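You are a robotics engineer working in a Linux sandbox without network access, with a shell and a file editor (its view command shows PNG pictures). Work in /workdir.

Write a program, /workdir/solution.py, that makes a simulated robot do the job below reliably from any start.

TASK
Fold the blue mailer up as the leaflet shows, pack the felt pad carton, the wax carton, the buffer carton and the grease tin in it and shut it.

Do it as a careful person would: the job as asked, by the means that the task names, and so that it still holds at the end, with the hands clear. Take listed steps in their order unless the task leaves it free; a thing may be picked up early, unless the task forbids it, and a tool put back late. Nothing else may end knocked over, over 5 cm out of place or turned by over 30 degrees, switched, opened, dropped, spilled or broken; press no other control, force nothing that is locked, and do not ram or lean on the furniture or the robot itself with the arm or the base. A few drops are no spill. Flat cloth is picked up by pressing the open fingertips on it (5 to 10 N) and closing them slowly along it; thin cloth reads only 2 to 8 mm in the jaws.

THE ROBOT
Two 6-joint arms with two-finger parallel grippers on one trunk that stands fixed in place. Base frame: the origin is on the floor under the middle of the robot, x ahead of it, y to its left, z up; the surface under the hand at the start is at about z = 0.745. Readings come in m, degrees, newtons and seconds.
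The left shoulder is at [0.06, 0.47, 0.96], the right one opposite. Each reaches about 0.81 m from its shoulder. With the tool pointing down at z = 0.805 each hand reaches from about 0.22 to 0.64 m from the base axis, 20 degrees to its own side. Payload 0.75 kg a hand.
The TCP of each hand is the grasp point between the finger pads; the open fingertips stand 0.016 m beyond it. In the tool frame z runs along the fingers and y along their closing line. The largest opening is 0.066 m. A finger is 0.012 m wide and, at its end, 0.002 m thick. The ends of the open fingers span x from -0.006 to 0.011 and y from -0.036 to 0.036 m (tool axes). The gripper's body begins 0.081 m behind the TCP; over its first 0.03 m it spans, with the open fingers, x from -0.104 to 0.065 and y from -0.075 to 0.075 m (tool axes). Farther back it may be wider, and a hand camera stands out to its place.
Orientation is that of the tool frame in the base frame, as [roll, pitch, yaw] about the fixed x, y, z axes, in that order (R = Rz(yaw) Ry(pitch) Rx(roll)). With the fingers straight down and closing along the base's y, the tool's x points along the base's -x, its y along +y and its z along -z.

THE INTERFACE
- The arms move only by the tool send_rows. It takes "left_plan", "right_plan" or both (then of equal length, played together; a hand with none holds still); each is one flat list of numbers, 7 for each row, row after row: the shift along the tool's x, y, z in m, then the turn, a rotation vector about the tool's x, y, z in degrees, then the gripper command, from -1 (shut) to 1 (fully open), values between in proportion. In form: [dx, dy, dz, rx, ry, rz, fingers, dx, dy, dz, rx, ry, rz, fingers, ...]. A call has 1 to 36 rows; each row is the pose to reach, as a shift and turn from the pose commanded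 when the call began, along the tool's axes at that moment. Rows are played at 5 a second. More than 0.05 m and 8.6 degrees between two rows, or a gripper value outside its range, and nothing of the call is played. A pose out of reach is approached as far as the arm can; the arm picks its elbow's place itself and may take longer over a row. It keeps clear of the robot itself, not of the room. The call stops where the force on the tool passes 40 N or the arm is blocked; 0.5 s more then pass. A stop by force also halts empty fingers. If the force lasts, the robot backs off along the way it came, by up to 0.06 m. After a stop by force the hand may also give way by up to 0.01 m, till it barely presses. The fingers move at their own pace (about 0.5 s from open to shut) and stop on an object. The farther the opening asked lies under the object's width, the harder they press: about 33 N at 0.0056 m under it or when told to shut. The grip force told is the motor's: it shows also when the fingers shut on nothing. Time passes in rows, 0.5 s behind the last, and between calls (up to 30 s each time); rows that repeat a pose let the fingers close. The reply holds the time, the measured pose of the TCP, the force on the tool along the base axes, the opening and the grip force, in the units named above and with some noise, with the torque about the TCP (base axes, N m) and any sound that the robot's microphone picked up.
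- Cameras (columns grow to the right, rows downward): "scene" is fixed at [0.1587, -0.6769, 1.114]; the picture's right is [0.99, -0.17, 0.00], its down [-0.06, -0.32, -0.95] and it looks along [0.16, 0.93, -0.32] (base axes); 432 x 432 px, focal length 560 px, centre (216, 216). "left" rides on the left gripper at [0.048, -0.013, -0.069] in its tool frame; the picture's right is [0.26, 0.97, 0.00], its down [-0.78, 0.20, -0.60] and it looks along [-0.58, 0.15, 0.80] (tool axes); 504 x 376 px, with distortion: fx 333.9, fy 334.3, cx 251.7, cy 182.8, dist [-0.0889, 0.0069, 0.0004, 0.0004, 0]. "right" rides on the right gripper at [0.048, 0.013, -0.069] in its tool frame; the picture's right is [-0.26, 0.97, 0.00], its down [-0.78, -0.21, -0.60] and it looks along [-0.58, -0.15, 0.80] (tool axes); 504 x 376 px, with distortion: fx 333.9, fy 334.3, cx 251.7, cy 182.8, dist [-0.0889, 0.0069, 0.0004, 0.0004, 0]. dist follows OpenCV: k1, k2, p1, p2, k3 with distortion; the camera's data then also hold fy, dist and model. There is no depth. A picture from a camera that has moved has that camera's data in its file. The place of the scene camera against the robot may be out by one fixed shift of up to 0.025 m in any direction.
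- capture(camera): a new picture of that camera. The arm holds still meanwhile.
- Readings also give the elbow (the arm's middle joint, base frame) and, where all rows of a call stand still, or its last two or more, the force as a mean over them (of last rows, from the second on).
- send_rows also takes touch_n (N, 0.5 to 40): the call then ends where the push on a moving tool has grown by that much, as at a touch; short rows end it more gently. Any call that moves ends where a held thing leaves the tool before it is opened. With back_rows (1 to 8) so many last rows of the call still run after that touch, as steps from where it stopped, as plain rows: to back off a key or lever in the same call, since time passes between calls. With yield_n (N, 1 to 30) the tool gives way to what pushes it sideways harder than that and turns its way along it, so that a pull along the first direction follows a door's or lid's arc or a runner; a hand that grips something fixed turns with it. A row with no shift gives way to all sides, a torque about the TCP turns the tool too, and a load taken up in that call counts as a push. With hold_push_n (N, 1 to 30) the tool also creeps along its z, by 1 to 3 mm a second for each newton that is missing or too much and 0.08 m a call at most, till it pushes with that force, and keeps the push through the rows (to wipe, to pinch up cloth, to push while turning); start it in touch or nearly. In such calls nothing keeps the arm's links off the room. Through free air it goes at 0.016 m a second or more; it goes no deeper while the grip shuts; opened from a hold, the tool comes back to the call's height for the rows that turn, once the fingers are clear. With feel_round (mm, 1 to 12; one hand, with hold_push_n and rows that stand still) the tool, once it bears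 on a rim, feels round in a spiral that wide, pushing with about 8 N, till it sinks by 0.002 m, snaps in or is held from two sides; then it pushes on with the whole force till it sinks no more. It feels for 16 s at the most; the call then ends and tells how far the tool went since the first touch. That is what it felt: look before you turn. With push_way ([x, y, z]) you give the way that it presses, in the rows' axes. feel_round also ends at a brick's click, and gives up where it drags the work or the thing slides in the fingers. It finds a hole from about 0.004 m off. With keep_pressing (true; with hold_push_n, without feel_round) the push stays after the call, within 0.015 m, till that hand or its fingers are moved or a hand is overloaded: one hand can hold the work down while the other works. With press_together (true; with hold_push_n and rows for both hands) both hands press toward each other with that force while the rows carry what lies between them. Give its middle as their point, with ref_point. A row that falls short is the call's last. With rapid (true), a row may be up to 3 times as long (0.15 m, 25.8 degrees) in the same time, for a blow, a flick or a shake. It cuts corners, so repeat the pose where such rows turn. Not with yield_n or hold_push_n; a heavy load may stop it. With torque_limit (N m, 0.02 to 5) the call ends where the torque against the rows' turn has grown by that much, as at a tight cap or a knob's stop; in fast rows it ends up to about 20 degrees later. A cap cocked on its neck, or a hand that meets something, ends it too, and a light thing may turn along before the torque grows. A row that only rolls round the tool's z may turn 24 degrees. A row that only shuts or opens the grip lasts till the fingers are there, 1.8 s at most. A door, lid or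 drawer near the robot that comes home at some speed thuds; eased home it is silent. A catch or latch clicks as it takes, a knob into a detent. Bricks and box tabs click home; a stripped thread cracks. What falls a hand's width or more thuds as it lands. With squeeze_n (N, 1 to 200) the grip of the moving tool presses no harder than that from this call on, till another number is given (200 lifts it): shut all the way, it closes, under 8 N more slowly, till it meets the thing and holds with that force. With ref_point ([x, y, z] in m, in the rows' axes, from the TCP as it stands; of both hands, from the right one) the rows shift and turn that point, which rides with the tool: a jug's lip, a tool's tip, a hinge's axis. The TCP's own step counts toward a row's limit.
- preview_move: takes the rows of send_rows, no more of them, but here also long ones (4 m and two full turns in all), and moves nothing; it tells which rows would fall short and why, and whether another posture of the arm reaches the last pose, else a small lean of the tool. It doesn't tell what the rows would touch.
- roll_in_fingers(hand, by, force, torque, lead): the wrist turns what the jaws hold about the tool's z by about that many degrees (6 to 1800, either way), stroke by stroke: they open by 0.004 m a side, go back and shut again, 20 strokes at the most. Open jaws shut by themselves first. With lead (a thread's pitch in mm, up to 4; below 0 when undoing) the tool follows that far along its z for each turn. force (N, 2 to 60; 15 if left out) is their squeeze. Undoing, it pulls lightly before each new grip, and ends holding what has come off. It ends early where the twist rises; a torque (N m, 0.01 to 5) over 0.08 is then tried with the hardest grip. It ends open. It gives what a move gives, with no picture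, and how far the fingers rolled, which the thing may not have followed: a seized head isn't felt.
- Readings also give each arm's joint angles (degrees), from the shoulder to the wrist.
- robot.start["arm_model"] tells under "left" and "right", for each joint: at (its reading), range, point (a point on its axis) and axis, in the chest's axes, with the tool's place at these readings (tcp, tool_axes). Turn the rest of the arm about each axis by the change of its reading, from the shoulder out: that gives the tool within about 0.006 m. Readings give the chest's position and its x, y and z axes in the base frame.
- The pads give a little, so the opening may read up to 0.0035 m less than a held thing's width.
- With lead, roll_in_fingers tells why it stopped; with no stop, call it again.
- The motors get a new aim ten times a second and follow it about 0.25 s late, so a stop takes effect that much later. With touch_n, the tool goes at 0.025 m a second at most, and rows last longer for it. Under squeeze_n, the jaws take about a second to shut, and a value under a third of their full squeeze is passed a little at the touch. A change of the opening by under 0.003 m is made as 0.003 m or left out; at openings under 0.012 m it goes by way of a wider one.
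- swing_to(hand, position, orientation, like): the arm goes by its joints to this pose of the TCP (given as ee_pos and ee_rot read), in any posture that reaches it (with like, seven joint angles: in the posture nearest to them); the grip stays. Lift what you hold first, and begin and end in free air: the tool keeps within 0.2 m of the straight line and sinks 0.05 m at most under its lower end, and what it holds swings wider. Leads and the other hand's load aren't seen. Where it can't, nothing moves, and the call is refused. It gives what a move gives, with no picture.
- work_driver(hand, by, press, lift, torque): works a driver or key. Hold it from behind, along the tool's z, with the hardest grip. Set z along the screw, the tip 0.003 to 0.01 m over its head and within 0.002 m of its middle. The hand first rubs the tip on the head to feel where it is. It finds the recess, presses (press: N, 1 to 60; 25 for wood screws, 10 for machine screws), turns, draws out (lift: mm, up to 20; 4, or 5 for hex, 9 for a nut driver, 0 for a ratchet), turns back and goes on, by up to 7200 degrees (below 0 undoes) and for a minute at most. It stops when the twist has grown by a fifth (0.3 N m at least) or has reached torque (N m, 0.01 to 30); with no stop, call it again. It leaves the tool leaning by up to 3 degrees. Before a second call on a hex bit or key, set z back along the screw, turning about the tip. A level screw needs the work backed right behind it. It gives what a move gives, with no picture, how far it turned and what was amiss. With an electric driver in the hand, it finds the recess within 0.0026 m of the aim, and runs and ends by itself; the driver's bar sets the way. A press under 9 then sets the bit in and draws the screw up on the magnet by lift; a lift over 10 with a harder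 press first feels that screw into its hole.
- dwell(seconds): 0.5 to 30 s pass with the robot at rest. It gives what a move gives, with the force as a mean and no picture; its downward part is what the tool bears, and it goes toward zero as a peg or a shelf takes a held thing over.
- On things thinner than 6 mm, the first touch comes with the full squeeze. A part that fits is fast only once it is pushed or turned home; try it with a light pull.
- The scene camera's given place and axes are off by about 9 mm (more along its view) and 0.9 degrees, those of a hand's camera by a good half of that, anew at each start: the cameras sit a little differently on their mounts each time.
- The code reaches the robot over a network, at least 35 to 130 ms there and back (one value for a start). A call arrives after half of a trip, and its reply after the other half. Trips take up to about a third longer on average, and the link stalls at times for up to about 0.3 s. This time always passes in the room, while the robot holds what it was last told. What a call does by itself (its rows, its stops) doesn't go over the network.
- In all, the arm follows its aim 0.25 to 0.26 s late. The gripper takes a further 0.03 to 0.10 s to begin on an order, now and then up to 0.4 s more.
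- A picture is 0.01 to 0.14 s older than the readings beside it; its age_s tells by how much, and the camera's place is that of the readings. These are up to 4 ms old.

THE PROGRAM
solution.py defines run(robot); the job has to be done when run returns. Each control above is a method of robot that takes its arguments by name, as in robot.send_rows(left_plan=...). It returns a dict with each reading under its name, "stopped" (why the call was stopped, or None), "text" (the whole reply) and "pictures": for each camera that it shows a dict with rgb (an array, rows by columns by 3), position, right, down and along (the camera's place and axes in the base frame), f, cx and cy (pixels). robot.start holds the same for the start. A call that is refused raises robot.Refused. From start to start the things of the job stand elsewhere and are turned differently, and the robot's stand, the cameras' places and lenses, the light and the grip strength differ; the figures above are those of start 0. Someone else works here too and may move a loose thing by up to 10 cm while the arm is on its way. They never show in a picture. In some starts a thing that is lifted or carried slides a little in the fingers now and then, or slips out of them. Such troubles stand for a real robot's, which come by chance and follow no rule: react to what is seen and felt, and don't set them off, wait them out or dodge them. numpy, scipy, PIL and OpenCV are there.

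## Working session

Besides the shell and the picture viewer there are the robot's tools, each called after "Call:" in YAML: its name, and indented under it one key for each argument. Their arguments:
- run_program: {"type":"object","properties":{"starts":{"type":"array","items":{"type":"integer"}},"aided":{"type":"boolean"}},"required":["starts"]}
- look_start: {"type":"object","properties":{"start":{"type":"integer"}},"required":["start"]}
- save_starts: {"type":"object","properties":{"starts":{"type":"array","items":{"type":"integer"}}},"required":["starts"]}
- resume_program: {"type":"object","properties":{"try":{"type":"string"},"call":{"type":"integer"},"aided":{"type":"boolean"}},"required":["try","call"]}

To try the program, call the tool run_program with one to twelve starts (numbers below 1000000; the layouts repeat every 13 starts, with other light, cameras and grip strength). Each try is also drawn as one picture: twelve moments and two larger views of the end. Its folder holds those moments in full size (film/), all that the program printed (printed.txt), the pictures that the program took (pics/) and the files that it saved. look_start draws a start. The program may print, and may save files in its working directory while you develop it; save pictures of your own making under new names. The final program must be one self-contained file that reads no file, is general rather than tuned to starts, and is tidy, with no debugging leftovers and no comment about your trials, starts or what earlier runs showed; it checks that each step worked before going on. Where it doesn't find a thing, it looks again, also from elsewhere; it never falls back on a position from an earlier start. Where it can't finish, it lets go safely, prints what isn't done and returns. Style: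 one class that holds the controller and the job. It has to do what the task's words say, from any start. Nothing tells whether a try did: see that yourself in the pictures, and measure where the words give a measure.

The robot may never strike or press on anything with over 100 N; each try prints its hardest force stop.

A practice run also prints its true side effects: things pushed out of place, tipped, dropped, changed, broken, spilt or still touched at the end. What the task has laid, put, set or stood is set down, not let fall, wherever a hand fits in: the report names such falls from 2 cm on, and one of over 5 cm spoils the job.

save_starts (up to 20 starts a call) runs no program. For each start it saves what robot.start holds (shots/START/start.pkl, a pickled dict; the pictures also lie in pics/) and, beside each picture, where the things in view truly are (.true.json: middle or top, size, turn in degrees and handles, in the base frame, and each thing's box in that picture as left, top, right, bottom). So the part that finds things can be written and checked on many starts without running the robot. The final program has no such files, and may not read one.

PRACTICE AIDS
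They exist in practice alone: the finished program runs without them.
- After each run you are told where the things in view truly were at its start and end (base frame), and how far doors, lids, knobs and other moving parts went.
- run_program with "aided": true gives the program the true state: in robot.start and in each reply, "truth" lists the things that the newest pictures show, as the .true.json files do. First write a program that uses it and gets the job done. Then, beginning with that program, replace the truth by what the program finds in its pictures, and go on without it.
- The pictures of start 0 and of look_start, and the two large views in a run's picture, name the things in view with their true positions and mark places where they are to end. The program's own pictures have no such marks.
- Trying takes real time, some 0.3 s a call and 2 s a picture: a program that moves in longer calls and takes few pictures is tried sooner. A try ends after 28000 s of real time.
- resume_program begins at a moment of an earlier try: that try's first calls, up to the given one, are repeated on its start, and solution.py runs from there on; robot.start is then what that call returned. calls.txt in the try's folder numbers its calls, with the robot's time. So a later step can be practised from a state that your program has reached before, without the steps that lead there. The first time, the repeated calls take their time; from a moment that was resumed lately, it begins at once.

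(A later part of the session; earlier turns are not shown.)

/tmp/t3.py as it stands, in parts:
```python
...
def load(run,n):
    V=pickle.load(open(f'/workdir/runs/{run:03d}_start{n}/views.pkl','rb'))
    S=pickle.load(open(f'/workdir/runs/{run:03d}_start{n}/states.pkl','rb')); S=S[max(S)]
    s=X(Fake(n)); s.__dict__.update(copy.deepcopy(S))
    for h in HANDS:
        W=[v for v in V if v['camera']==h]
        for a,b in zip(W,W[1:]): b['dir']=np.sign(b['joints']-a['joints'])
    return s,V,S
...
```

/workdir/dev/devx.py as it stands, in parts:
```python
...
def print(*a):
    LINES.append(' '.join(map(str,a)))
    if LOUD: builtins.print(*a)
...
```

```bash
cd /workdir; cat dev/devx.py | cut -c1-240; ls runs/128_start52; tail -45 runs/128_start52/calls.txt | cut -c1-200
```

```text
import pickle,time,sys,copy,base64,zlib
KEEP=('firmness','stand','locked','offset','mount','balance','things','holder','home','spots','table_end','step','holdname','eye','bias','slack','force','opening','sent','joints','place','angles','obstacles')
ABBR={'front wall':'fw','back wall':'bw','lid':'lid','flap':'flap','base':'base'}
for sd in HANDS:
    for k,v in {'back ear':'be','front ear':'fe','wing':'w','outer wall':'ow','wall top':'wt','inner wall':'iw'}.items(): ABBR[sd+' '+k]=sd[0]+v
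FULL={v:k for k,v in ABBR.items()}
def tname(n): return 'base' if n=='blue mailer' else n[12:].replace('lid wing','wing').replace('tuck ','') if n.startswith('blue mailer') else None
CEN={'base':(0,0),'back wall':(94.1,0),'front wall':(-93.9,0),'lid':(186.5,0),'flap':(275.5,0)}
for sd,sg in SIDE.items():
    for k,v in {'back ear':(92.6,127.6),'front ear':(-92.6,127.6),'wing':(187,116.3),'outer wall':(0,135.9),'wall top':(0,171.7),'inner wall':(0,207.1)}.items(): CEN[sd+' '+k]=(v[0],sg*v[1])
class Dev(MailerPacker):
    def __init__(s,robot):
        t0=robot.start['time_s']; STATE=globals().get('STATE') or (STATES and (next(iter(STATES.values())) if type(robot).__name__=='Fake' else STATES[min(STATES,key=lambda t:abs(t-t0))]))
        if STATE: pics=robot.start.get('pictures'); robot.start['pictures']={h:'x' for h in HANDS}
        super().__init__(robot)
        if STATE: robot.start['pictures']=pics
        s.caps=[]; s.seen={}; s.fake=type(robot).__name__=='Fake'; np.set_printoptions(suppress=True,linewidth=200)
        s.states={}; s.trace=False; s.obs=[]
        if s.fake: robot.owner=s
        s.step=-2
        if STATE:
            s.__dict__.update(pickle.loads(zlib.decompress(base64.b64decode(STATE)))); hn=getattr(s,'holdname',None); s.hold=hn and (getattr(s,hn[0]),*hn[1:]); s.keep()
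        if STATE and s.fake:
            robot.q={h:s.joints[h] for h in HANDS}; robot.c={h:[s.sent[h][0]/1000,s.sent[h][1]] for h in HANDS}; robot.g={h:s.opening[h]/33-1 for h in HANDS}; s.last=robot.rep()
    def truth(s):
        T={tname(t['name']):t for t in s.last.get('truth') or []}
        s.tru={**getattr(s,'tru',{}),**{k:t['now'] for k,t in T.items() if k in PANELS and 'now' in t}}
        return {k:t['now'] for k,t in T.items() if k in PANELS and 'now' in t},(np.array([T['base']['centre'][0]*1000,T['base']['centre'][1]*1000,T['base']['yaw']+90]) if 'base' in T else None)
    def view(s,c,data=None):
        if data=='x': return {'pose':None}
        if data is not None: return super().view(c,data)
        r=s.robot.capture(camera=c); s.last={**s.last,'truth':r.get('truth')}; v=super().view(c,r['pictures'][c])
        v['truth']=s.truth(); v['t']=s.last['time_s']; s.keep()
        return v
    def observe(s,views,hinges=()):
        if s.fake: return True
        rec=dict(views=[{**{k:x for k,x in v.items() if k!='rays'},'rgb':cv2.imencode('.png',v['rgb'].clip(0,255).astype(np.uint8))[1]} for v in views],hinges=hinges,place=s.place.copy(),angles=dict(s.angles),offset=copy.deepcopy(s.offset),
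        ok=super().observe(views,hinges); A={}; P=None
        for v in views: A.update(v['truth'][0]); P=v['truth'][1] if v['truth'][1] is not None else P
        rec.update(true=A,trueplace=P,outplace=s.place.copy(),out=dict(s.angles)); s.obs.append(rec); s.keep()
        print('@%.0f obs%d'%(s.last['time_s'],len(s.obs)-1),'%.2f'%s.discord(s.mailer_misfit(views)),'%.0f,%.0f,%.0f'%tuple(s.place),'' if P is None else 'e%.0f,%.0f,%.0f'%tuple(s.place-P),*['%s=%.0f'%(ABBR[k],a)+('(%.0f)'%A[k] if k in A an
        return ok
    def note_bearings(s,V):
        if s.fake: return
        print('@%.0f cal'%s.last['time_s'],*['%s%.0f'%(v['camera'][0]+('-' if v['joints'] is not None and v['joints'][4]<0 else ''),100*s.discord(s.mailer_misfit([v],True))) for v in V],*[s.stand[h].round(1) for h in HANDS])
    def note_gaps(s,g,n): s.G=([] if n==1 else s.G)+[g]
    def note_gap(s,i,n): s.gaps=[s.G[-n][i]]+([] if n==1 else s.gaps)
    def note_patch(s,n,b,p): print('@%.0f patch'%s.last['time_s'],n,b.round(),p.round())
    def is_unmoved(s,v,n): return True if s.fake else super().is_unmoved(v,n)
    def keep(s):
        s.holdname=s.hold and (s.hold[0].__name__,*s.hold[1:])
        s.states[s.last['time_s']]=copy.deepcopy({k:getattr(s,k) for k in KEEP if hasattr(s,k)})
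    def play(s,*a,**k):
        try: super().play(*a,**k)
        finally: s.keep()
    def follow(s,h,targets,pace=12,rest=1):
        if not s.trace or len(targets)<3: return super().follow(h,targets,pace,rest)
        for i in range(0,len(targets),s.trace):
            super().follow(h,targets[i:i+s.trace],pace,rest if i+s.trace>=len(targets) else 0); s.show(h,min(i+s.trace,len(targets)))
    def flatten(s,h,name,*a):
        s.trace=getattr(s,'wingtrace',0) if 'wing' in name else False; s.snap=not s.fake and 'wing' in name
        try: super().flatten(h,name,*a)
        finally: s.trace=False; s.snap=False
    def grip(s,h,*a,**k):
        if getattr(s,'snap',False): s.cap('scene','sweep'); s.cap(h,'sweep'); s.trace=False
        super().grip(h,*a,**k)
    def cal4(s):
        s.offset={'left':np.array([0.68,0.65,-0.65,-3.04,1.9,-1.74]),'right':np.array([2.5,1.68,-1.55,-7.36,0.78,-2.97])}
    def at(s,x,y,hd,**A): s.place=np.array([x,y,hd],float); s.angles.update({FULL[k]:v for k,v in A.items()})
    def rehome(s,dz=8):
        for h in HANDS:
            p,R=s.pose_of(h,s.read_joints(h)); q=s.joints_for(h,p+[0,0,dz],R,s.read_joints(h)); p,R=s.aim(h,q,np.zeros(3))
            s.opening[h]=min(66,s.last[h+'_width']*1000)
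            s.last=s.robot.swing_to(hand=h,position=(p/1000).tolist(),orientation=Rotation.from_matrix(R).as_euler('xyz',degrees=True).tolist(),like=np.insert(q,2,0).tolist()); s.sent[h]=(p,R); s.joints[h]=q
    def cap(s,c,tag=''):
        r=s.robot.capture(camera=c); s.caps.append(dict(cam=c,tag=tag,pic=r['pictures'][c],truth=r.get('truth'),read={k:v for k,v in s.last.items() if k not in('pictures','truth','arm_model')},place=s.place.copy(),angles=dict(s.angles))); s
    def sync(s,pose=True):
        T={tname(t['name']):t for t in s.last.get('truth') or []}; T={k:t for k,t in T.items() if k in PANELS}
        for k,t in T.items():
            if 'now' in t: s.angles[k]=t['now']
        def known(k): return k=='base' or (k in T and known(PANELS[k][0]))
        F=s.fold(s.angles); K=[k for k in T if known(k) and (k=='base' or T[k]['centre'][2]<.80)]
        if len(K)<3 or not pose: return
        A=np.array([F[k][0]@[*CEN[k],1.5]+F[k][1] for k in K])[:,:2]; B=np.array([T[k]['centre'][:2] for k in K])*1000; a=A-A.mean(0); b=B-B.mean(0)
        hd=np.degrees(np.arctan2((a[:,0]*b[:,1]-a[:,1]*b[:,0]).sum(),(a*b).sum())); s.place=np.array([*(B.mean(0)-s.about(2,hd)[:2,:2]@A.mean(0)),hd])
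    def ang(s):
        o=''
        for t in s.last.get('truth') or []:
            k=tname(t['name'])
            if k=='base' and s.seen.get('M')!=(t['centre'],t['yaw'],t['tilt']): s.seen['M']=(t['centre'],t['yaw'],t['tilt']); o+=' M%d,%d,%g'%(t['centre'][0]*1000,t['centre'][1]*1000,t['yaw']+90)+(' t%g'%t['tilt'] if t['tilt'] else '')
            if k in ABBR and 'now' in t and abs(t['now']-s.seen.get(k,0))>1: s.seen[k]=t['now']; o+=' %s=%.0f'%(ABBR[k],t['now'])
        return o
    def show(s,h,tag=''):
        if s.fake: return
        e=(s.pose_of(h,s.read_joints(h))[0]-s.pose_of(h,s.joints[h])[0])@s.about(2,s.place[2]); f=lambda v:','.join('%.0f'%x for x in v)
        print(*(['@%.1f'%s.last['time_s']] if isinstance(tag,str) else []),tag,h[0],f(s.fingertip(h)),'e',f(e),'F',f(np.array(s.last.get(h+'_mean force',s.last[h+'_force']))@s.about(2,s.place[2])),'w%.1f'%(s.last[h+'_width']*1000),s.ang(),*
    def choose(s,hand,stages,*a,**k):
        s.stg=stages; return super().choose(hand,stages,*a,**k)
    def worst(s,hand,stop,stage):
        other=HANDS[hand=='left']; C={**s.obstacles,other:s.hand_cloud(other,s.joints[other],s.opening[other])}
        for n,(R,t) in s.fold({**s.angles,**(stage['angles'] or {})}).items():
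            p=s.panel_points[n]@R.T+t; C[ABBR[n]]=s.to_base(p[p[:,2]>6])
        o=[]
        for n,p in C.items():
            if len(p):
                l=(p-stop[0])@stop[1]*[1,SIDE[hand],1]; f,b=s.hand_distance(*l.T,stop[2]); o+=[(b.min(),n+':b%s'%np.round(l[b.argmin()]).astype(int))]+([] if FULL.get(n,n) in stage['touch'] else [(f.min()+5,n+':f')])
        return ' '.join('%s %.0f'%(n,g) for g,n in sorted(o)[:2])
    def note(s,hand,way,gaps,cost):
        if not s.fake and (cost<8 or sys._getframe(3).f_code.co_name in('park','look_from')): return
        def d(R):
            R=s.about(2,-s.place[2])@R; az=np.degrees(np.arctan2(R[1,2],R[0,2])); t=np.degrees(np.arccos(min(1,-R[2,2]))); M=s.lean(az,t,0).T@R
            return '%.0f/%.0f/%.0f'%(az,t,-np.degrees(np.arctan2(M[1,0],M[0,0])))
        print(sys._getframe(3).f_code.co_name[:9],hand[0],'q5 %.0f'%way[0][4][4],'cost %.0f'%cost,'gap',*['%.0f'%min(g,40) for g in gaps],'|',*[d(way[i][1]) for i in sorted({0,len(way)//3,2*len(way)//3,len(way)-1})],*([s.worst(hand,way[np.a
    def pinch(s,h,a,b,sq=200):
        if s.fake: return s.grip(h,0,3,sq)
        return super().pinch(h,a,b,sq)
    def survey_goods(s,n):
        if s.fake: return
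        super().survey_goods(n); T={t['name'].replace('spares ',''):t for t in s.last.get('truth') or []}
        print('@%.0f board'%s.last['time_s'],s.things['board'].round(),'end %.0f'%s.table_end,*[k[:4]+str((s.things[k][:2]-np.array(T[k]['centre'][:2])*1000).round()) for k in ['board',*n] if k in T])
    def note_trouble(s):
        if not s.fake: [s.show(h,'trouble') for h in HANDS]; s.cap('scene'); print('   TROUBLE @%.1f'%s.last['time_s'],s.ang())
        import traceback
        print('   at',*['%s:%d'%(f.name,f.lineno) for f in traceback.extract_tb(sys.exc_info()[2])[1:] if f.name not in('<lambda>',)])
        s.troubles=getattr(s,'troubles',0)+1
        if s.fake or getattr(s,'strict',False) or s.troubles>6: raise KeyboardInterrupt
    def job(s,first=None,last=99):
        first=s.step if first is None else first
        for i,st in enumerate(s.steps(),-2):
            if first<=i<=last:
                s.step=i; print('==',i,st[0],'@%.0f'%s.last['time_s']); s.see_to(*st)
import builtins
LINES=[]
def print(*a):
    LINES.append(' '.join(map(str,a)))
    if LOUD: builtins.print(*a)
LOUD=True
def run(robot):
    global LOUD
    s=Dev(robot); LOUD=s.fake
    try: exp(s); print('DONE @%.0f'%s.last['time_s'])
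    except (RuntimeError,KeyboardInterrupt) as e:
        print('ERR',e); s.cap('scene'); print(s.ang())
        if s.fake: raise
    except Exception:
        import traceback; print(traceback.format_exc()[-600:])
        if s.fake: raise
    finally: open('trace.txt','w').write('\n'.join(LINES)+'\n'); builtins.print(LINES[-1][:80]); pickle.dump(s.obs,open('obs.pkl','wb')); pickle.dump(s.states,open('states.pkl','wb')); pickle.dump(s.caps,open('caps.pkl','wb')); pickle.dump(
def explain(s,hand,stage):
    J=s.joints_for(hand,stage['position'],stage['axes'],1)
    for i,q in enumerate(J):
        R=s.about(2,-s.place[2])@stage['axes'][i]
        print('f',np.round(R[:,2],2),'cam',np.round(R[:,0],2),'q',np.round(q),s.worst(hand,(stage['position'][i],stage['axes'][i],stage['opening']),stage))
class Loose(Dev):
    """Plans only: hands jump to their targets."""
    def read_joints(s,h): return s.joints[h] if hasattr(s,'joints') and h in s.joints and hasattr(s,'log') else super().read_joints(h)
    def play(s,h,rows,rest=1,**k): s.joints[h],s.opening[h],s.force[h]=rows[-1]
    def follow(s,h,T,pace=12,rest=1,rapid=False):
        q=T[-1][4] if len(T[-1])>4 else s.joints_for(h,*T[-1][:2],s.joints[h])
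        if np.isfinite(q).all(): s.joints[h]=q
        s.opening[h]=T[-1][2]
    def travel(s,h,t,rest=1): s.follow(h,[t])
    def note(s,hand,way,gaps,cost):
        if s.loud: super().note(hand,way,gaps,cost)
        s.log.append((sys._getframe(2).f_code.co_name if sys._getframe(2).f_code.co_name!='choose' else sys._getframe(3).f_code.co_name,cost,min(gaps)))
    def score(s,f,loud=False):
        s.log=[]; s.loud=loud
        try: f()
        except RuntimeError as e: s.log.append(('X',999,-99))
        return ' '.join('%s:%.0f/%.0f'%(n[:4],c,g) for n,c,g in s.log if n!='park')
calls.txt
caps.pkl
film
film.png
log.pkl
obs.pkl
pics
printed.txt
solution.py
states.pkl
trace.txt
424 823.2 s swing_to
425 824.0 s swing_to
426 824.8 s send_rows
427 825.6 s send_rows
428 827.1 s send_rows
429 828.6 s send_rows
430 830.4 s send_rows
431 831.1 s send_rows
432 832.5 s send_rows
433 833.9 s send_rows
434 838.0 s send_rows
435 842.6 s send_rows
436 842.7 s capture
437 842.8 s capture
438 848.6 s send_rows
439 850.8 s send_rows
440 852.4 s send_rows
441 853.6 s send_rows
442 855.2 s send_rows
443 856.6 s send_rows
444 858.2 s send_rows
445 859.3 s send_rows
446 860.9 s send_rows
447 862.3 s send_rows
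448 863.5 s send_rows
449 864.3 s send_rows
450 865.7 s send_rows
451 867.1 s send_rows
452 868.1 s send_rows
453 870.4 s send_rows
454 870.4 s capture
455 870.5 s capture
456 875.0 s send_rows
457 876.4 s send_rows
458 877.5 s send_rows
459 878.5 s send_rows
460 879.5 s send_rows
461 880.5 s send_rows
462 881.5 s send_rows
463 883.0 s send_rows
464 884.2 s send_rows
465 885.6 s send_rows
466 889.7 s send_rows
467 889.7 s capture
468 889.8 s capture
```

```bash
cd /workdir; for r in 127_start52 127_start64 127_start65 127_start77; do echo == $r; grep -n -i "heard\|click" runs/$r/trace.txt | cut -c1-200 | head -20; done
```

```text
== 127_start52
== 127_start64
110:@882.2 sq22 rock4 r -9,-101,13 e -0,-1,-2 F -10,-8,8 w9.4  riw=100 rwt=80 heard: click, click
== 127_start65
116:@961.9 sq200 rock6 r -14,-101,16 e -3,-1,-3 F -13,-8,5 w8.3  M379,140,29 riw=100 rwt=81 bw=89 heard: click, click
== 127_start77
121:@932.0 rolled r -0,-105,25 e 11,-14,11 F -8,-10,6 w27.4  M376,143,29 t5 riw=99 lbe=76 rwt=82 low=5 rw=92 fw=88 heard: click, click
```

```bash
cd /workdir; tail -c 1500 dev/devx.py >/dev/null; grep -n "log.pkl" dev/devx.py | cut -c200-900; python3 - <<'P'
import pickle
L=pickle.load(open('runs/128_start52/log.pkl','rb'))
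print(type(L),len(L))
for x in L[-3:]: print(str(x)[:600])
P
grep -n "def show" -A4 dev/devx.py | cut -c230-700
```

```text
p(s.caps,open('caps.pkl','wb')); pickle.dump([({}, {k:v for k,v in s.last.items() if k!='pictures'})],open('log.pkl','wb'))
<class 'list'> 1
({}, {'stopped': None, 'text': "time_s: 889.7\nleft_ee_pos: [0.2982, 0.1448, 0.8065]\nleft_ee_rot: [-179.4, -17.8, -63.5]\nleft_force: [1.1, -1.4, 15.5]\nleft_mean force: [0.85, -1.54, 15.18]\nleft_moment: [-0.06, -0.12, -0.11]\nleft_width: 0.0023\nleft_finger_force: 33.2\nleft_joint angles: [52.4, 18.1, 0.0, 121.9, 7.4, 22.5, 162.5]\nleft_elbow: [0.1521, 0.351, 1.2269]\nright_ee_pos: [0.4387, -0.0198, 1.0033]\nright_ee_rot: [-160.7, -50.3, 65.4]\nright_force: [10.7, 7.2, -0.5]\nright_mean force: [10.37, 8.07, -0.73]\nright_moment: [-0.04, -0.2, 0.01]\nright_width: 0.0659\nright_finger_force: 



000),s.ang(),*[l for l in s.last['text'].split('\n') if 'sound' in l.lower() or 'click' in l or 'heard' in l])
```

```bash
cd /workdir; grep -n "== 8" -A62 runs/127_start52/trace.txt | cut -c1-200
```

```text
78:== 8 right side locked @755
79-@762 obs30 0.09 377,124,27 e3,-4,-0
80-push_pane r q5 57 cost 210 gap 18 5 1 3 4 6 7 8 | 79/51/146 79/51/146 79/51/-169 79/51/-169 rwt:f 2 riw:f 2
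81-@778 obs31 0.07 377,126,27 e4,-4,0 row=45 rwt=53? riw=1?
82-@787 obs32 0.12 377,121,27 e4,-5,0 fw=82?
83-clamp_ear l q5 32 cost 27 gap 40 23 10 6 | -29/32/-164 -29/32/-164 -22/44/-172 -19/55/-178 lfe:b[ 31 -35 -56] 8 fw:b[ 57 -40 -53] 12
84-@793 obs33 0.08 376,123,27 e3,-3,0
85-@795.2 astride l 52,110,58 e 1,-2,1 F -2,5,2 w44.1  M373,126,27 lw=1 bw=61 riw=1 fw=79
86-@796.8 pinch l 53,109,58 e 2,-3,2 F -2,5,2 w1.9  M376,124,28 lbe=72
87-@799.3 upright l 29,110,47 e 0,-1,-0 F 0,6,13 w1.9  M381,125,31 lbe=70 bw=88
88-@801 obs34 0.09 383,123,30 e2,-2,-1
89-roll_side r q5 65 cost 47 gap 24 29 32 30 20 12 9 9 9 10 7 | 78/56/97 78/56/97 43/28/133 -11/20/-168 fw:b[ 39 -35 -55] 9 lid:b[-122   10  -85] 11
90-@806.4 past wing r -12,-140,63 e 0,6,5 F -14,-2,3 w65.7  M381,125,30 rwt=72 row=53 rfe=89 rbe=86
91-@810.4 stood r -11,-92,56 e 1,-7,3 F -17,-12,5 w65.9  M381,125,31 t1 rwt=84 row=78 riw=4 rbe=89 low=1
92-@817.6 rolled r -13,-93,13 e -1,-2,-1 F 2,-1,0 w25.0  M381,126,30 t1 row=90 riw=112 rwt=53
93-@819.6 pinch r -11,-100,10 e 1,-8,-4 F 11,3,0 w8.6  M380,128,31 riw=121 rwt=58
94-@833 obs35 0.10 377,129,30 e3,-4,-0 rbe=75(90)
95-clamp l q5 31 cost 8 gap 40 19 19 | -90/20/-0 -90/20/-0 -90/20/-0
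96-@840.9 pinch l -63,39,49 e -0,-1,1 F -2,6,2 w3.2  M377,134,29 t1 riw=119 rwt=61 fw=83 bw=91 rw=5
97-@851.4 sq22 rock6 r -15,-98,7 e -4,2,-5 F -9,-5,5 w8.4  M373,134,29 riw=112 rwt=68 fw=88
98-@852.6 sq22 rock4 r -15,-98,7 e -4,2,-6 F -12,-7,7 w8.8  riw=110 rwt=70
99-@853.8 sq22 rock4 r -15,-98,7 e -4,1,-5 F -12,-8,7 w9.5  M373,134,29 riw=108 rwt=72
100-@859.9 sq200 rock6 r -16,-98,6 e -5,2,-7 F -11,-6,4 w8.2  M372,133,29 riw=106 rwt=74
101-@861.1 sq200 rock4 r -16,-98,6 e -5,1,-7 F -12,-7,6 w8.4  M372,133,29
102-@862.3 sq200 rock4 r -15,-98,6 e -3,1,-7 F -11,-7,6 w9.0  M372,134,29
103-@868.5 sq200 rock6 r -16,-98,5 e -5,2,-7 F -12,-6,5 w8.2  M372,133,29 riw=104 rwt=76
104-@869.7 sq200 rock4 r -16,-98,6 e -4,2,-7 F -11,-7,6 w8.4  M372,133,29
105-@870.9 sq200 rock4 r -15,-98,6 e -4,1,-7 F -12,-8,6 w9.0  M372,134,29
106-@877.1 sq200 rock6 r -16,-98,5 e -4,2,-7 F -11,-7,4 w8.2  M372,133,29 riw=102 rwt=78 fw=89
107-@878.3 sq200 rock4 r -16,-98,6 e -4,2,-7 F -12,-7,7 w8.4 
108-@879.5 sq200 rock4 r -15,-98,6 e -3,1,-7 F -12,-9,6 w9.0  M372,134,29
109-@886 obs36 0.08 376,131,30 e4,-5,0 bw=88 row=100? rwt=103(77) riw=56(102)
110-@898 obs37 0.07 376,130,30 e3,-5,-1 rw=1(6) row=98(90) rwt=104(77) riw=57(102)
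111-@907 obs38 0.08 376,131,30 e3,-4,-1 rwt=104(77)
112-@909.3 astride l 28,114,45 e -0,-1,-0 F -1,4,3 w44.1  M373,135,31 bw=89 lid=-1
113-@910.9 pinch l 28,113,45 e 0,-2,-0 F -1,4,3 w1.9  M372,133,30 lbe=67
114-@912.3 upright l 30,113,47 e -0,-2,0 F 1,0,-0 w1.9  M372,134,30 bw=85
115-@914 obs39 0.08 376,131,30 e4,-2,-0 riw=57(102)
116-roll_side r q5 63 cost 53 gap 24 30 33 30 21 15 13 13 7 5 4 | 78/56/97 78/56/97 43/28/133 -11/20/-168 fw:f 5 fw:b[ 30 -35 -53] 11
117-@919.5 past wing r -13,-140,61 e -1,6,2 F -12,-2,4 w65.9  M372,133,30 rwt=77
118-@923.7 stood r -20,-71,56 e -7,14,2 F -14,-7,4 w65.9  M339,139,13 t2 lbe=85 bw=86
119-@927.1 rolled r 1,-103,23 e 13,-12,9 F -10,-11,7 w27.3  M363,135,25 t5 lbe=74 low=5 rw=89
120-@928.7 pinch r 4,-99,27 e 15,-8,13 F -3,-6,9 w9.7  M365,130,27 t6 lbe=71 low=6 rw=97
121-@938 obs40 0.23 364,131,26 e-1,-0,-1 fw=92(84) rbe=76(90) rw=1(101) rwt=60(77) riw=118(103)
122-@951.7 pinch l -64,39,49 e -1,-1,1 F -3,7,4 w2.3  M364,131,27 t7 fw=86 rw=103
123-@962.2 sq22 rock6 r 16,-102,18 e -5,1,-11 F -12,-8,1 w9.9  M360,131,26 t3 riw=106 rwt=74 fw=88 rw=90
124-@963.4 sq22 rock4 r 20,-102,23 e -2,0,-6 F -10,-7,5 w9.7  M363,131,27 t5 rw=98
125-@964.6 sq22 rock4 r 23,-102,28 e 1,0,-1 F -10,-8,6 w9.9  M364,132,28 t6 rw=108
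126-@971.8 sq200 rock6 r 14,-102,19 e -7,1,-10 F -12,-8,2 w9.5  M359,130,26 t3 fw=89 rw=96
127-@972.9 sq200 rock4 r 19,-101,23 e -2,1,-6 F -11,-8,4 w9.5  M361,132,28 t5 rwt=75 rw=104
128-@974.1 sq200 rock4 r 23,-101,28 e 2,2,-1 F -10,-9,7 w9.7  M363,133,29 t6 riw=105 rw=108
129-@980.3 sq200 rock6 r 16,-101,19 e -5,2,-10 F -13,-8,2 w9.5  M360,132,27 t3 rw=96
130-@981.5 sq200 rock4 r 19,-101,23 e -2,2,-6 F -12,-8,4 w9.5  M361,132,28 t5 rw=105
131-@982.7 sq200 rock4 r 23,-100,29 e 2,2,-0 F -11,-9,7 w9.7  M364,133,29 t6 rw=108
132-@989.0 sq200 rock6 r 14,-101,19 e -7,2,-10 F -13,-8,2 w9.5  M359,131,26 t3 rw=98
133-@990.2 sq200 rock4 r 19,-100,23 e -2,2,-6 F -12,-8,5 w9.5  M361,133,28 t5 rw=105
134-@991.4 sq200 rock4 r 23,-100,28 e 2,2,-1 F -11,-9,7 w9.7  M363,134,29 t6 rw=108
135-@999 obs41 0.10 362,135,26 e5,-2,0 bw=83 row=91? rwt=108(73) riw=55(106)
136-@1005 obs42 0.07 380,124,28 e5,-3,1 rwt=108(72) riw=55(107)
137-@1018 obs43 0.08 381,122,28 e3,-4,-0 rw=1(64) rwt=107(72)
138-@1028 obs44 0.09 380,123,27 e2,-3,-1 rw=1(64)
139-@1030.0 astride l 30,112,49 e -1,-2,1 F -2,6,3 w43.9  M378,126,28 low=0 bw=83 riw=107
140-@1031.6 pinch l 31,110,49 e 0,-3,1 F -1,4,2 w1.9  M382,123,29 lbe=68
```

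```bash
cd /workdir; cat runs/*/trace.txt runs/*/printed.txt 2>/dev/null | grep -o "heard.*" | sort | uniq -c; grep -n "heard" runs/*/trace.txt | cut -c1-170 | tail -40; grep -n "clicked" s/*.py
```

```text
     25 heard: click, click
runs/110_start0/trace.txt:74:@799.5 sq14 rock-4 r -6,-99,18 e 2,-1,-2 F -4,-7,8 w12.4  M351,150,13 riw=100 rwt=80 heard: click, click
runs/110_start1/trace.txt:84:@885.4 sq14 rock-5 r -3,-101,9 e -2,-0,-2 F -7,-3,8 w9.5  riw=101 rwt=80 heard: click, click
runs/110_start1/trace.txt:104:@1019.1 sq14 rock-5 l -12,98,16 e -2,2,-1 F -1,12,10 w9.7  heard: click, click
runs/110_start5/trace.txt:74:@922.1 sq14 rock-5 r -4,-100,14 e -1,-1,-1 F -12,-6,6 w9.5  riw=100 rwt=80 heard: click, click
runs/110_start5/trace.txt:94:@1078.1 sq14 rock-5 l -11,93,17 e 1,4,-1 F 0,14,12 w9.4  liw=100 lwt=80 heard: click, click
runs/115_start2/trace.txt:11:@989.0 sq200 -4 r -10,-100,14 e -2,-1,-4 F -11,-7,8 w9.1  M382,136,29 riw=101 rwt=80 heard: click, click
runs/116_start3/trace.txt:9:@1085.8 sq200 -6 r -18,-101,11 e -4,-1,-4 F -11,-7,5 w8.3  M372,129,25 riw=100 rwt=80 bw=90 heard: click, click
runs/118_start38/trace.txt:77:@845.6 sq22 rock6 r -15,-96,14 e -2,-0,-1 F -8,-7,5 w8.3  M365,141,30 riw=100 rwt=81 fw=89 heard: click, click
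runs/121_start41/trace.txt:109:@875.7 sq22 rock4 r -13,-99,13 e -2,0,-2 F -11,-7,9 w8.8  M378,138,29 heard: click, click
runs/121_start41/trace.txt:144:@1079.0 sq22 rock4 l -15,98,15 e -2,3,-1 F -1,10,8 w9.1  liw=101 lwt=80 heard: click, click
runs/121_start42/trace.txt:104:@818.3 sq22 rock4 r -13,-100,11 e -0,-1,-2 F -13,-9,10 w9.2  M371,130,28 riw=100 rwt=80 heard: click, click
runs/121_start42/trace.txt:139:@1011.4 sq22 rock4 l -15,97,17 e -2,2,-1 F -1,13,8 w8.9  M424,57,26 liw=100 lwt=80 heard: click, click
runs/121_start43/trace.txt:105:@814.5 sq22 rock6 r -16,-99,10 e -1,1,-2 F -9,-6,6 w8.4  M382,136,28 riw=100 rwt=80 fw=89 heard: click, click
runs/121_start51/trace.txt:107:@816.6 sq22 rock4 r -14,-99,13 e -2,-0,-2 F -9,-6,7 w9.0  riw=101 rwt=80 heard: click, click
runs/121_start51/trace.txt:141:@1012.2 sq22 rock6 l -14,95,16 e -1,1,-1 F -1,9,6 w8.6  M429,63,27 liw=100 lwt=80 heard: click, click
runs/123_start51/trace.txt:34:@964.9 sq200 rock4 r -12,-99,8 e -6,2,-8 F -10,-6,4 w9.0  M381,134,31 t1 heard: click, click
runs/123_start51/trace.txt:61:@1143.2 sq22 rock6 l -12,97,16 e -1,2,-1 F -1,9,7 w8.6  M428,68,27 liw=100 lwt=80 heard: click, click
runs/127_start64/trace.txt:110:@882.2 sq22 rock4 r -9,-101,13 e -0,-1,-2 F -10,-8,8 w9.4  riw=100 rwt=80 heard: click, click
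runs/127_start65/trace.txt:116:@961.9 sq200 rock6 r -14,-101,16 e -3,-1,-3 F -13,-8,5 w8.3  M379,140,29 riw=100 rwt=81 bw=89 heard: click, click
runs/127_start77/trace.txt:121:@932.0 rolled r -0,-105,25 e 11,-14,11 F -8,-10,6 w27.4  M376,143,29 t5 riw=99 lbe=76 rwt=82 low=5 rw=92 fw=88 heard: click, click
s/10_init.py:22:        self.clicked = False
s/30_motion.py:54:            self.clicked |= "click" in self.last["text"]
s/50_job.py:326:                if self.clicked:
s/50_job.py:344:            if self.clicked:
s/60_steps.py:179:        self.clicked = False
s/60_steps.py:195:        if self.clicked:
```

```bash
cd /workdir; grep -n "def observe" -A48 s/45_vision.py; grep -n "def survey\b" -A32 s/45_vision.py; grep -n "def survey(" -A32 s/45_vision.py | head -5
```

```text
160:    def observe(self, views, hinges=()):
161-        """Fits the mailer's place and angles to pictures, where the hinges named may be anywhere; tells if all agrees.
162-
163-        An ear is easily hidden, so it is not looked for inside the mailer before it has been swept in.
164-        """
165-        place, angles, outcomes = self.place, self.angles, []
166-        hinges = [name for name in hinges if name not in self.locked]
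167-
168-        def residuals():
169-            return self.mailer_misfit(views)
170-
171-        def trial(name, angle):
172-            self.angles[name] = angle
173-            return self.discord(residuals(), 10) + abs(angle - angles[name]) / 20000
174-
175-        areas = [{**view, "rays": [view["rays"][0][:0], *view["rays"][1:]]} for view in views]
176-        for turn in (None, 0, -30, 30):
177-            self.place, self.angles = place + [0, 0, turn or 0], dict(angles)
178-            if turn is not None:
179-                self.fit(self.place_knobs(self.place, 100), lambda: self.mailer_misfit(areas), (80, 80, 60, 60, 40, 40, 25, 15, 8, 5))
180-            for name in hinges:
181-                lowest = -48.0 if self.angles[PANELS[name][0]] > 30 else 0.0
182-                highest = 46 if name.endswith("ear") and angles[name] < 46 else 121
183-                self.angles[name] = min([angles[name], *np.arange(lowest, highest, 6)], key=lambda angle: trial(name, angle))
184-            knobs = [(self.angles, name, angle, 5 if name in hinges else 0.2 + min(abs(angle), 20) / 10)
185-                     for name, angle in self.angles.items() if name != "base" and name not in self.locked]
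186-            self.fit(self.place_knobs(self.place) + knobs, residuals, (12, 8, 5, 3, 2, 1.5, 1.5))
187-            outcomes.append((self.discord(residuals()), self.place, self.angles))
188-            if outcomes[-1][0] < 0.16:
189-                break
190-        discord, self.place, self.angles = min(outcomes, key=lambda outcome: outcome[0])
191-        return discord < 0.3
192-
193-    def lookouts(self, hand, point, distances, toward=0, spread=180, slants=(0, 45)):
194-        """A stage whose poses show a point (x, y, and its height if any) clear of the fingers, seen toward a heading."""
195-        eye, lens = self.eye[hand]
196-        sight = lens @ [0, -0.2, 1] / np.hypot(0.2, 1)
197-        looks = self.turns @ sight
198-        slant = np.degrees(np.arccos(np.clip(-looks[:, 2], -1, 1)))
199-        aside = (np.degrees(np.arctan2(looks[:, 1], looks[:, 0])) - toward + 180) % 360 - 180
200-        turns = self.turns[(slant >= slants[0]) & (slant <= slants[1]) & (np.abs(aside) <= spread) & (self.turns[:, 2, 2] < -0.45)]
201-        points = np.vstack([turns @ ([2, 0, 16] - eye - distance * sight) for distance in distances])
202-        return self.stage(points + [*point, 0][:3], np.tile(turns, (len(distances), 1, 1)), OPEN, place=(0, 0, 0))
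203-
204-    def look_from(self, hand, stage):
205-        """Takes a hand to one of a stage's poses, and a picture from there once the arm is at rest."""
206-        self.travel(hand, self.choose(hand, [stage])[0])
207-        self.play(hand, [(self.joints[hand], OPEN, np.zeros(3))], 1)
208-        return self.view(hand)
258:    def survey(self, *hinges):
259-        """Finds how the mailer stands, with all cameras; looks again from farther off if it is not made out."""
260-        for distance in (340, 400, 460):
261-            free = [hand for hand in HANDS if hand != self.holder]
262-            for hand in free:
263-                self.park(hand, distance, *hinges[-1:])
264-            views = [self.sample_mailer(self.view(camera)) for camera in ("scene", *free)]
265-            if self.observe(views, hinges):
266-                return
267-        raise RuntimeError("the mailer is not made out")
258:    def survey(self, *hinges):
259-        """Finds how the mailer stands, with all cameras; looks again from farther off if it is not made out."""
260-        for distance in (340, 400, 460):
261-            free = [hand for hand in HANDS if hand != self.holder]
262-            for hand in free:
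```

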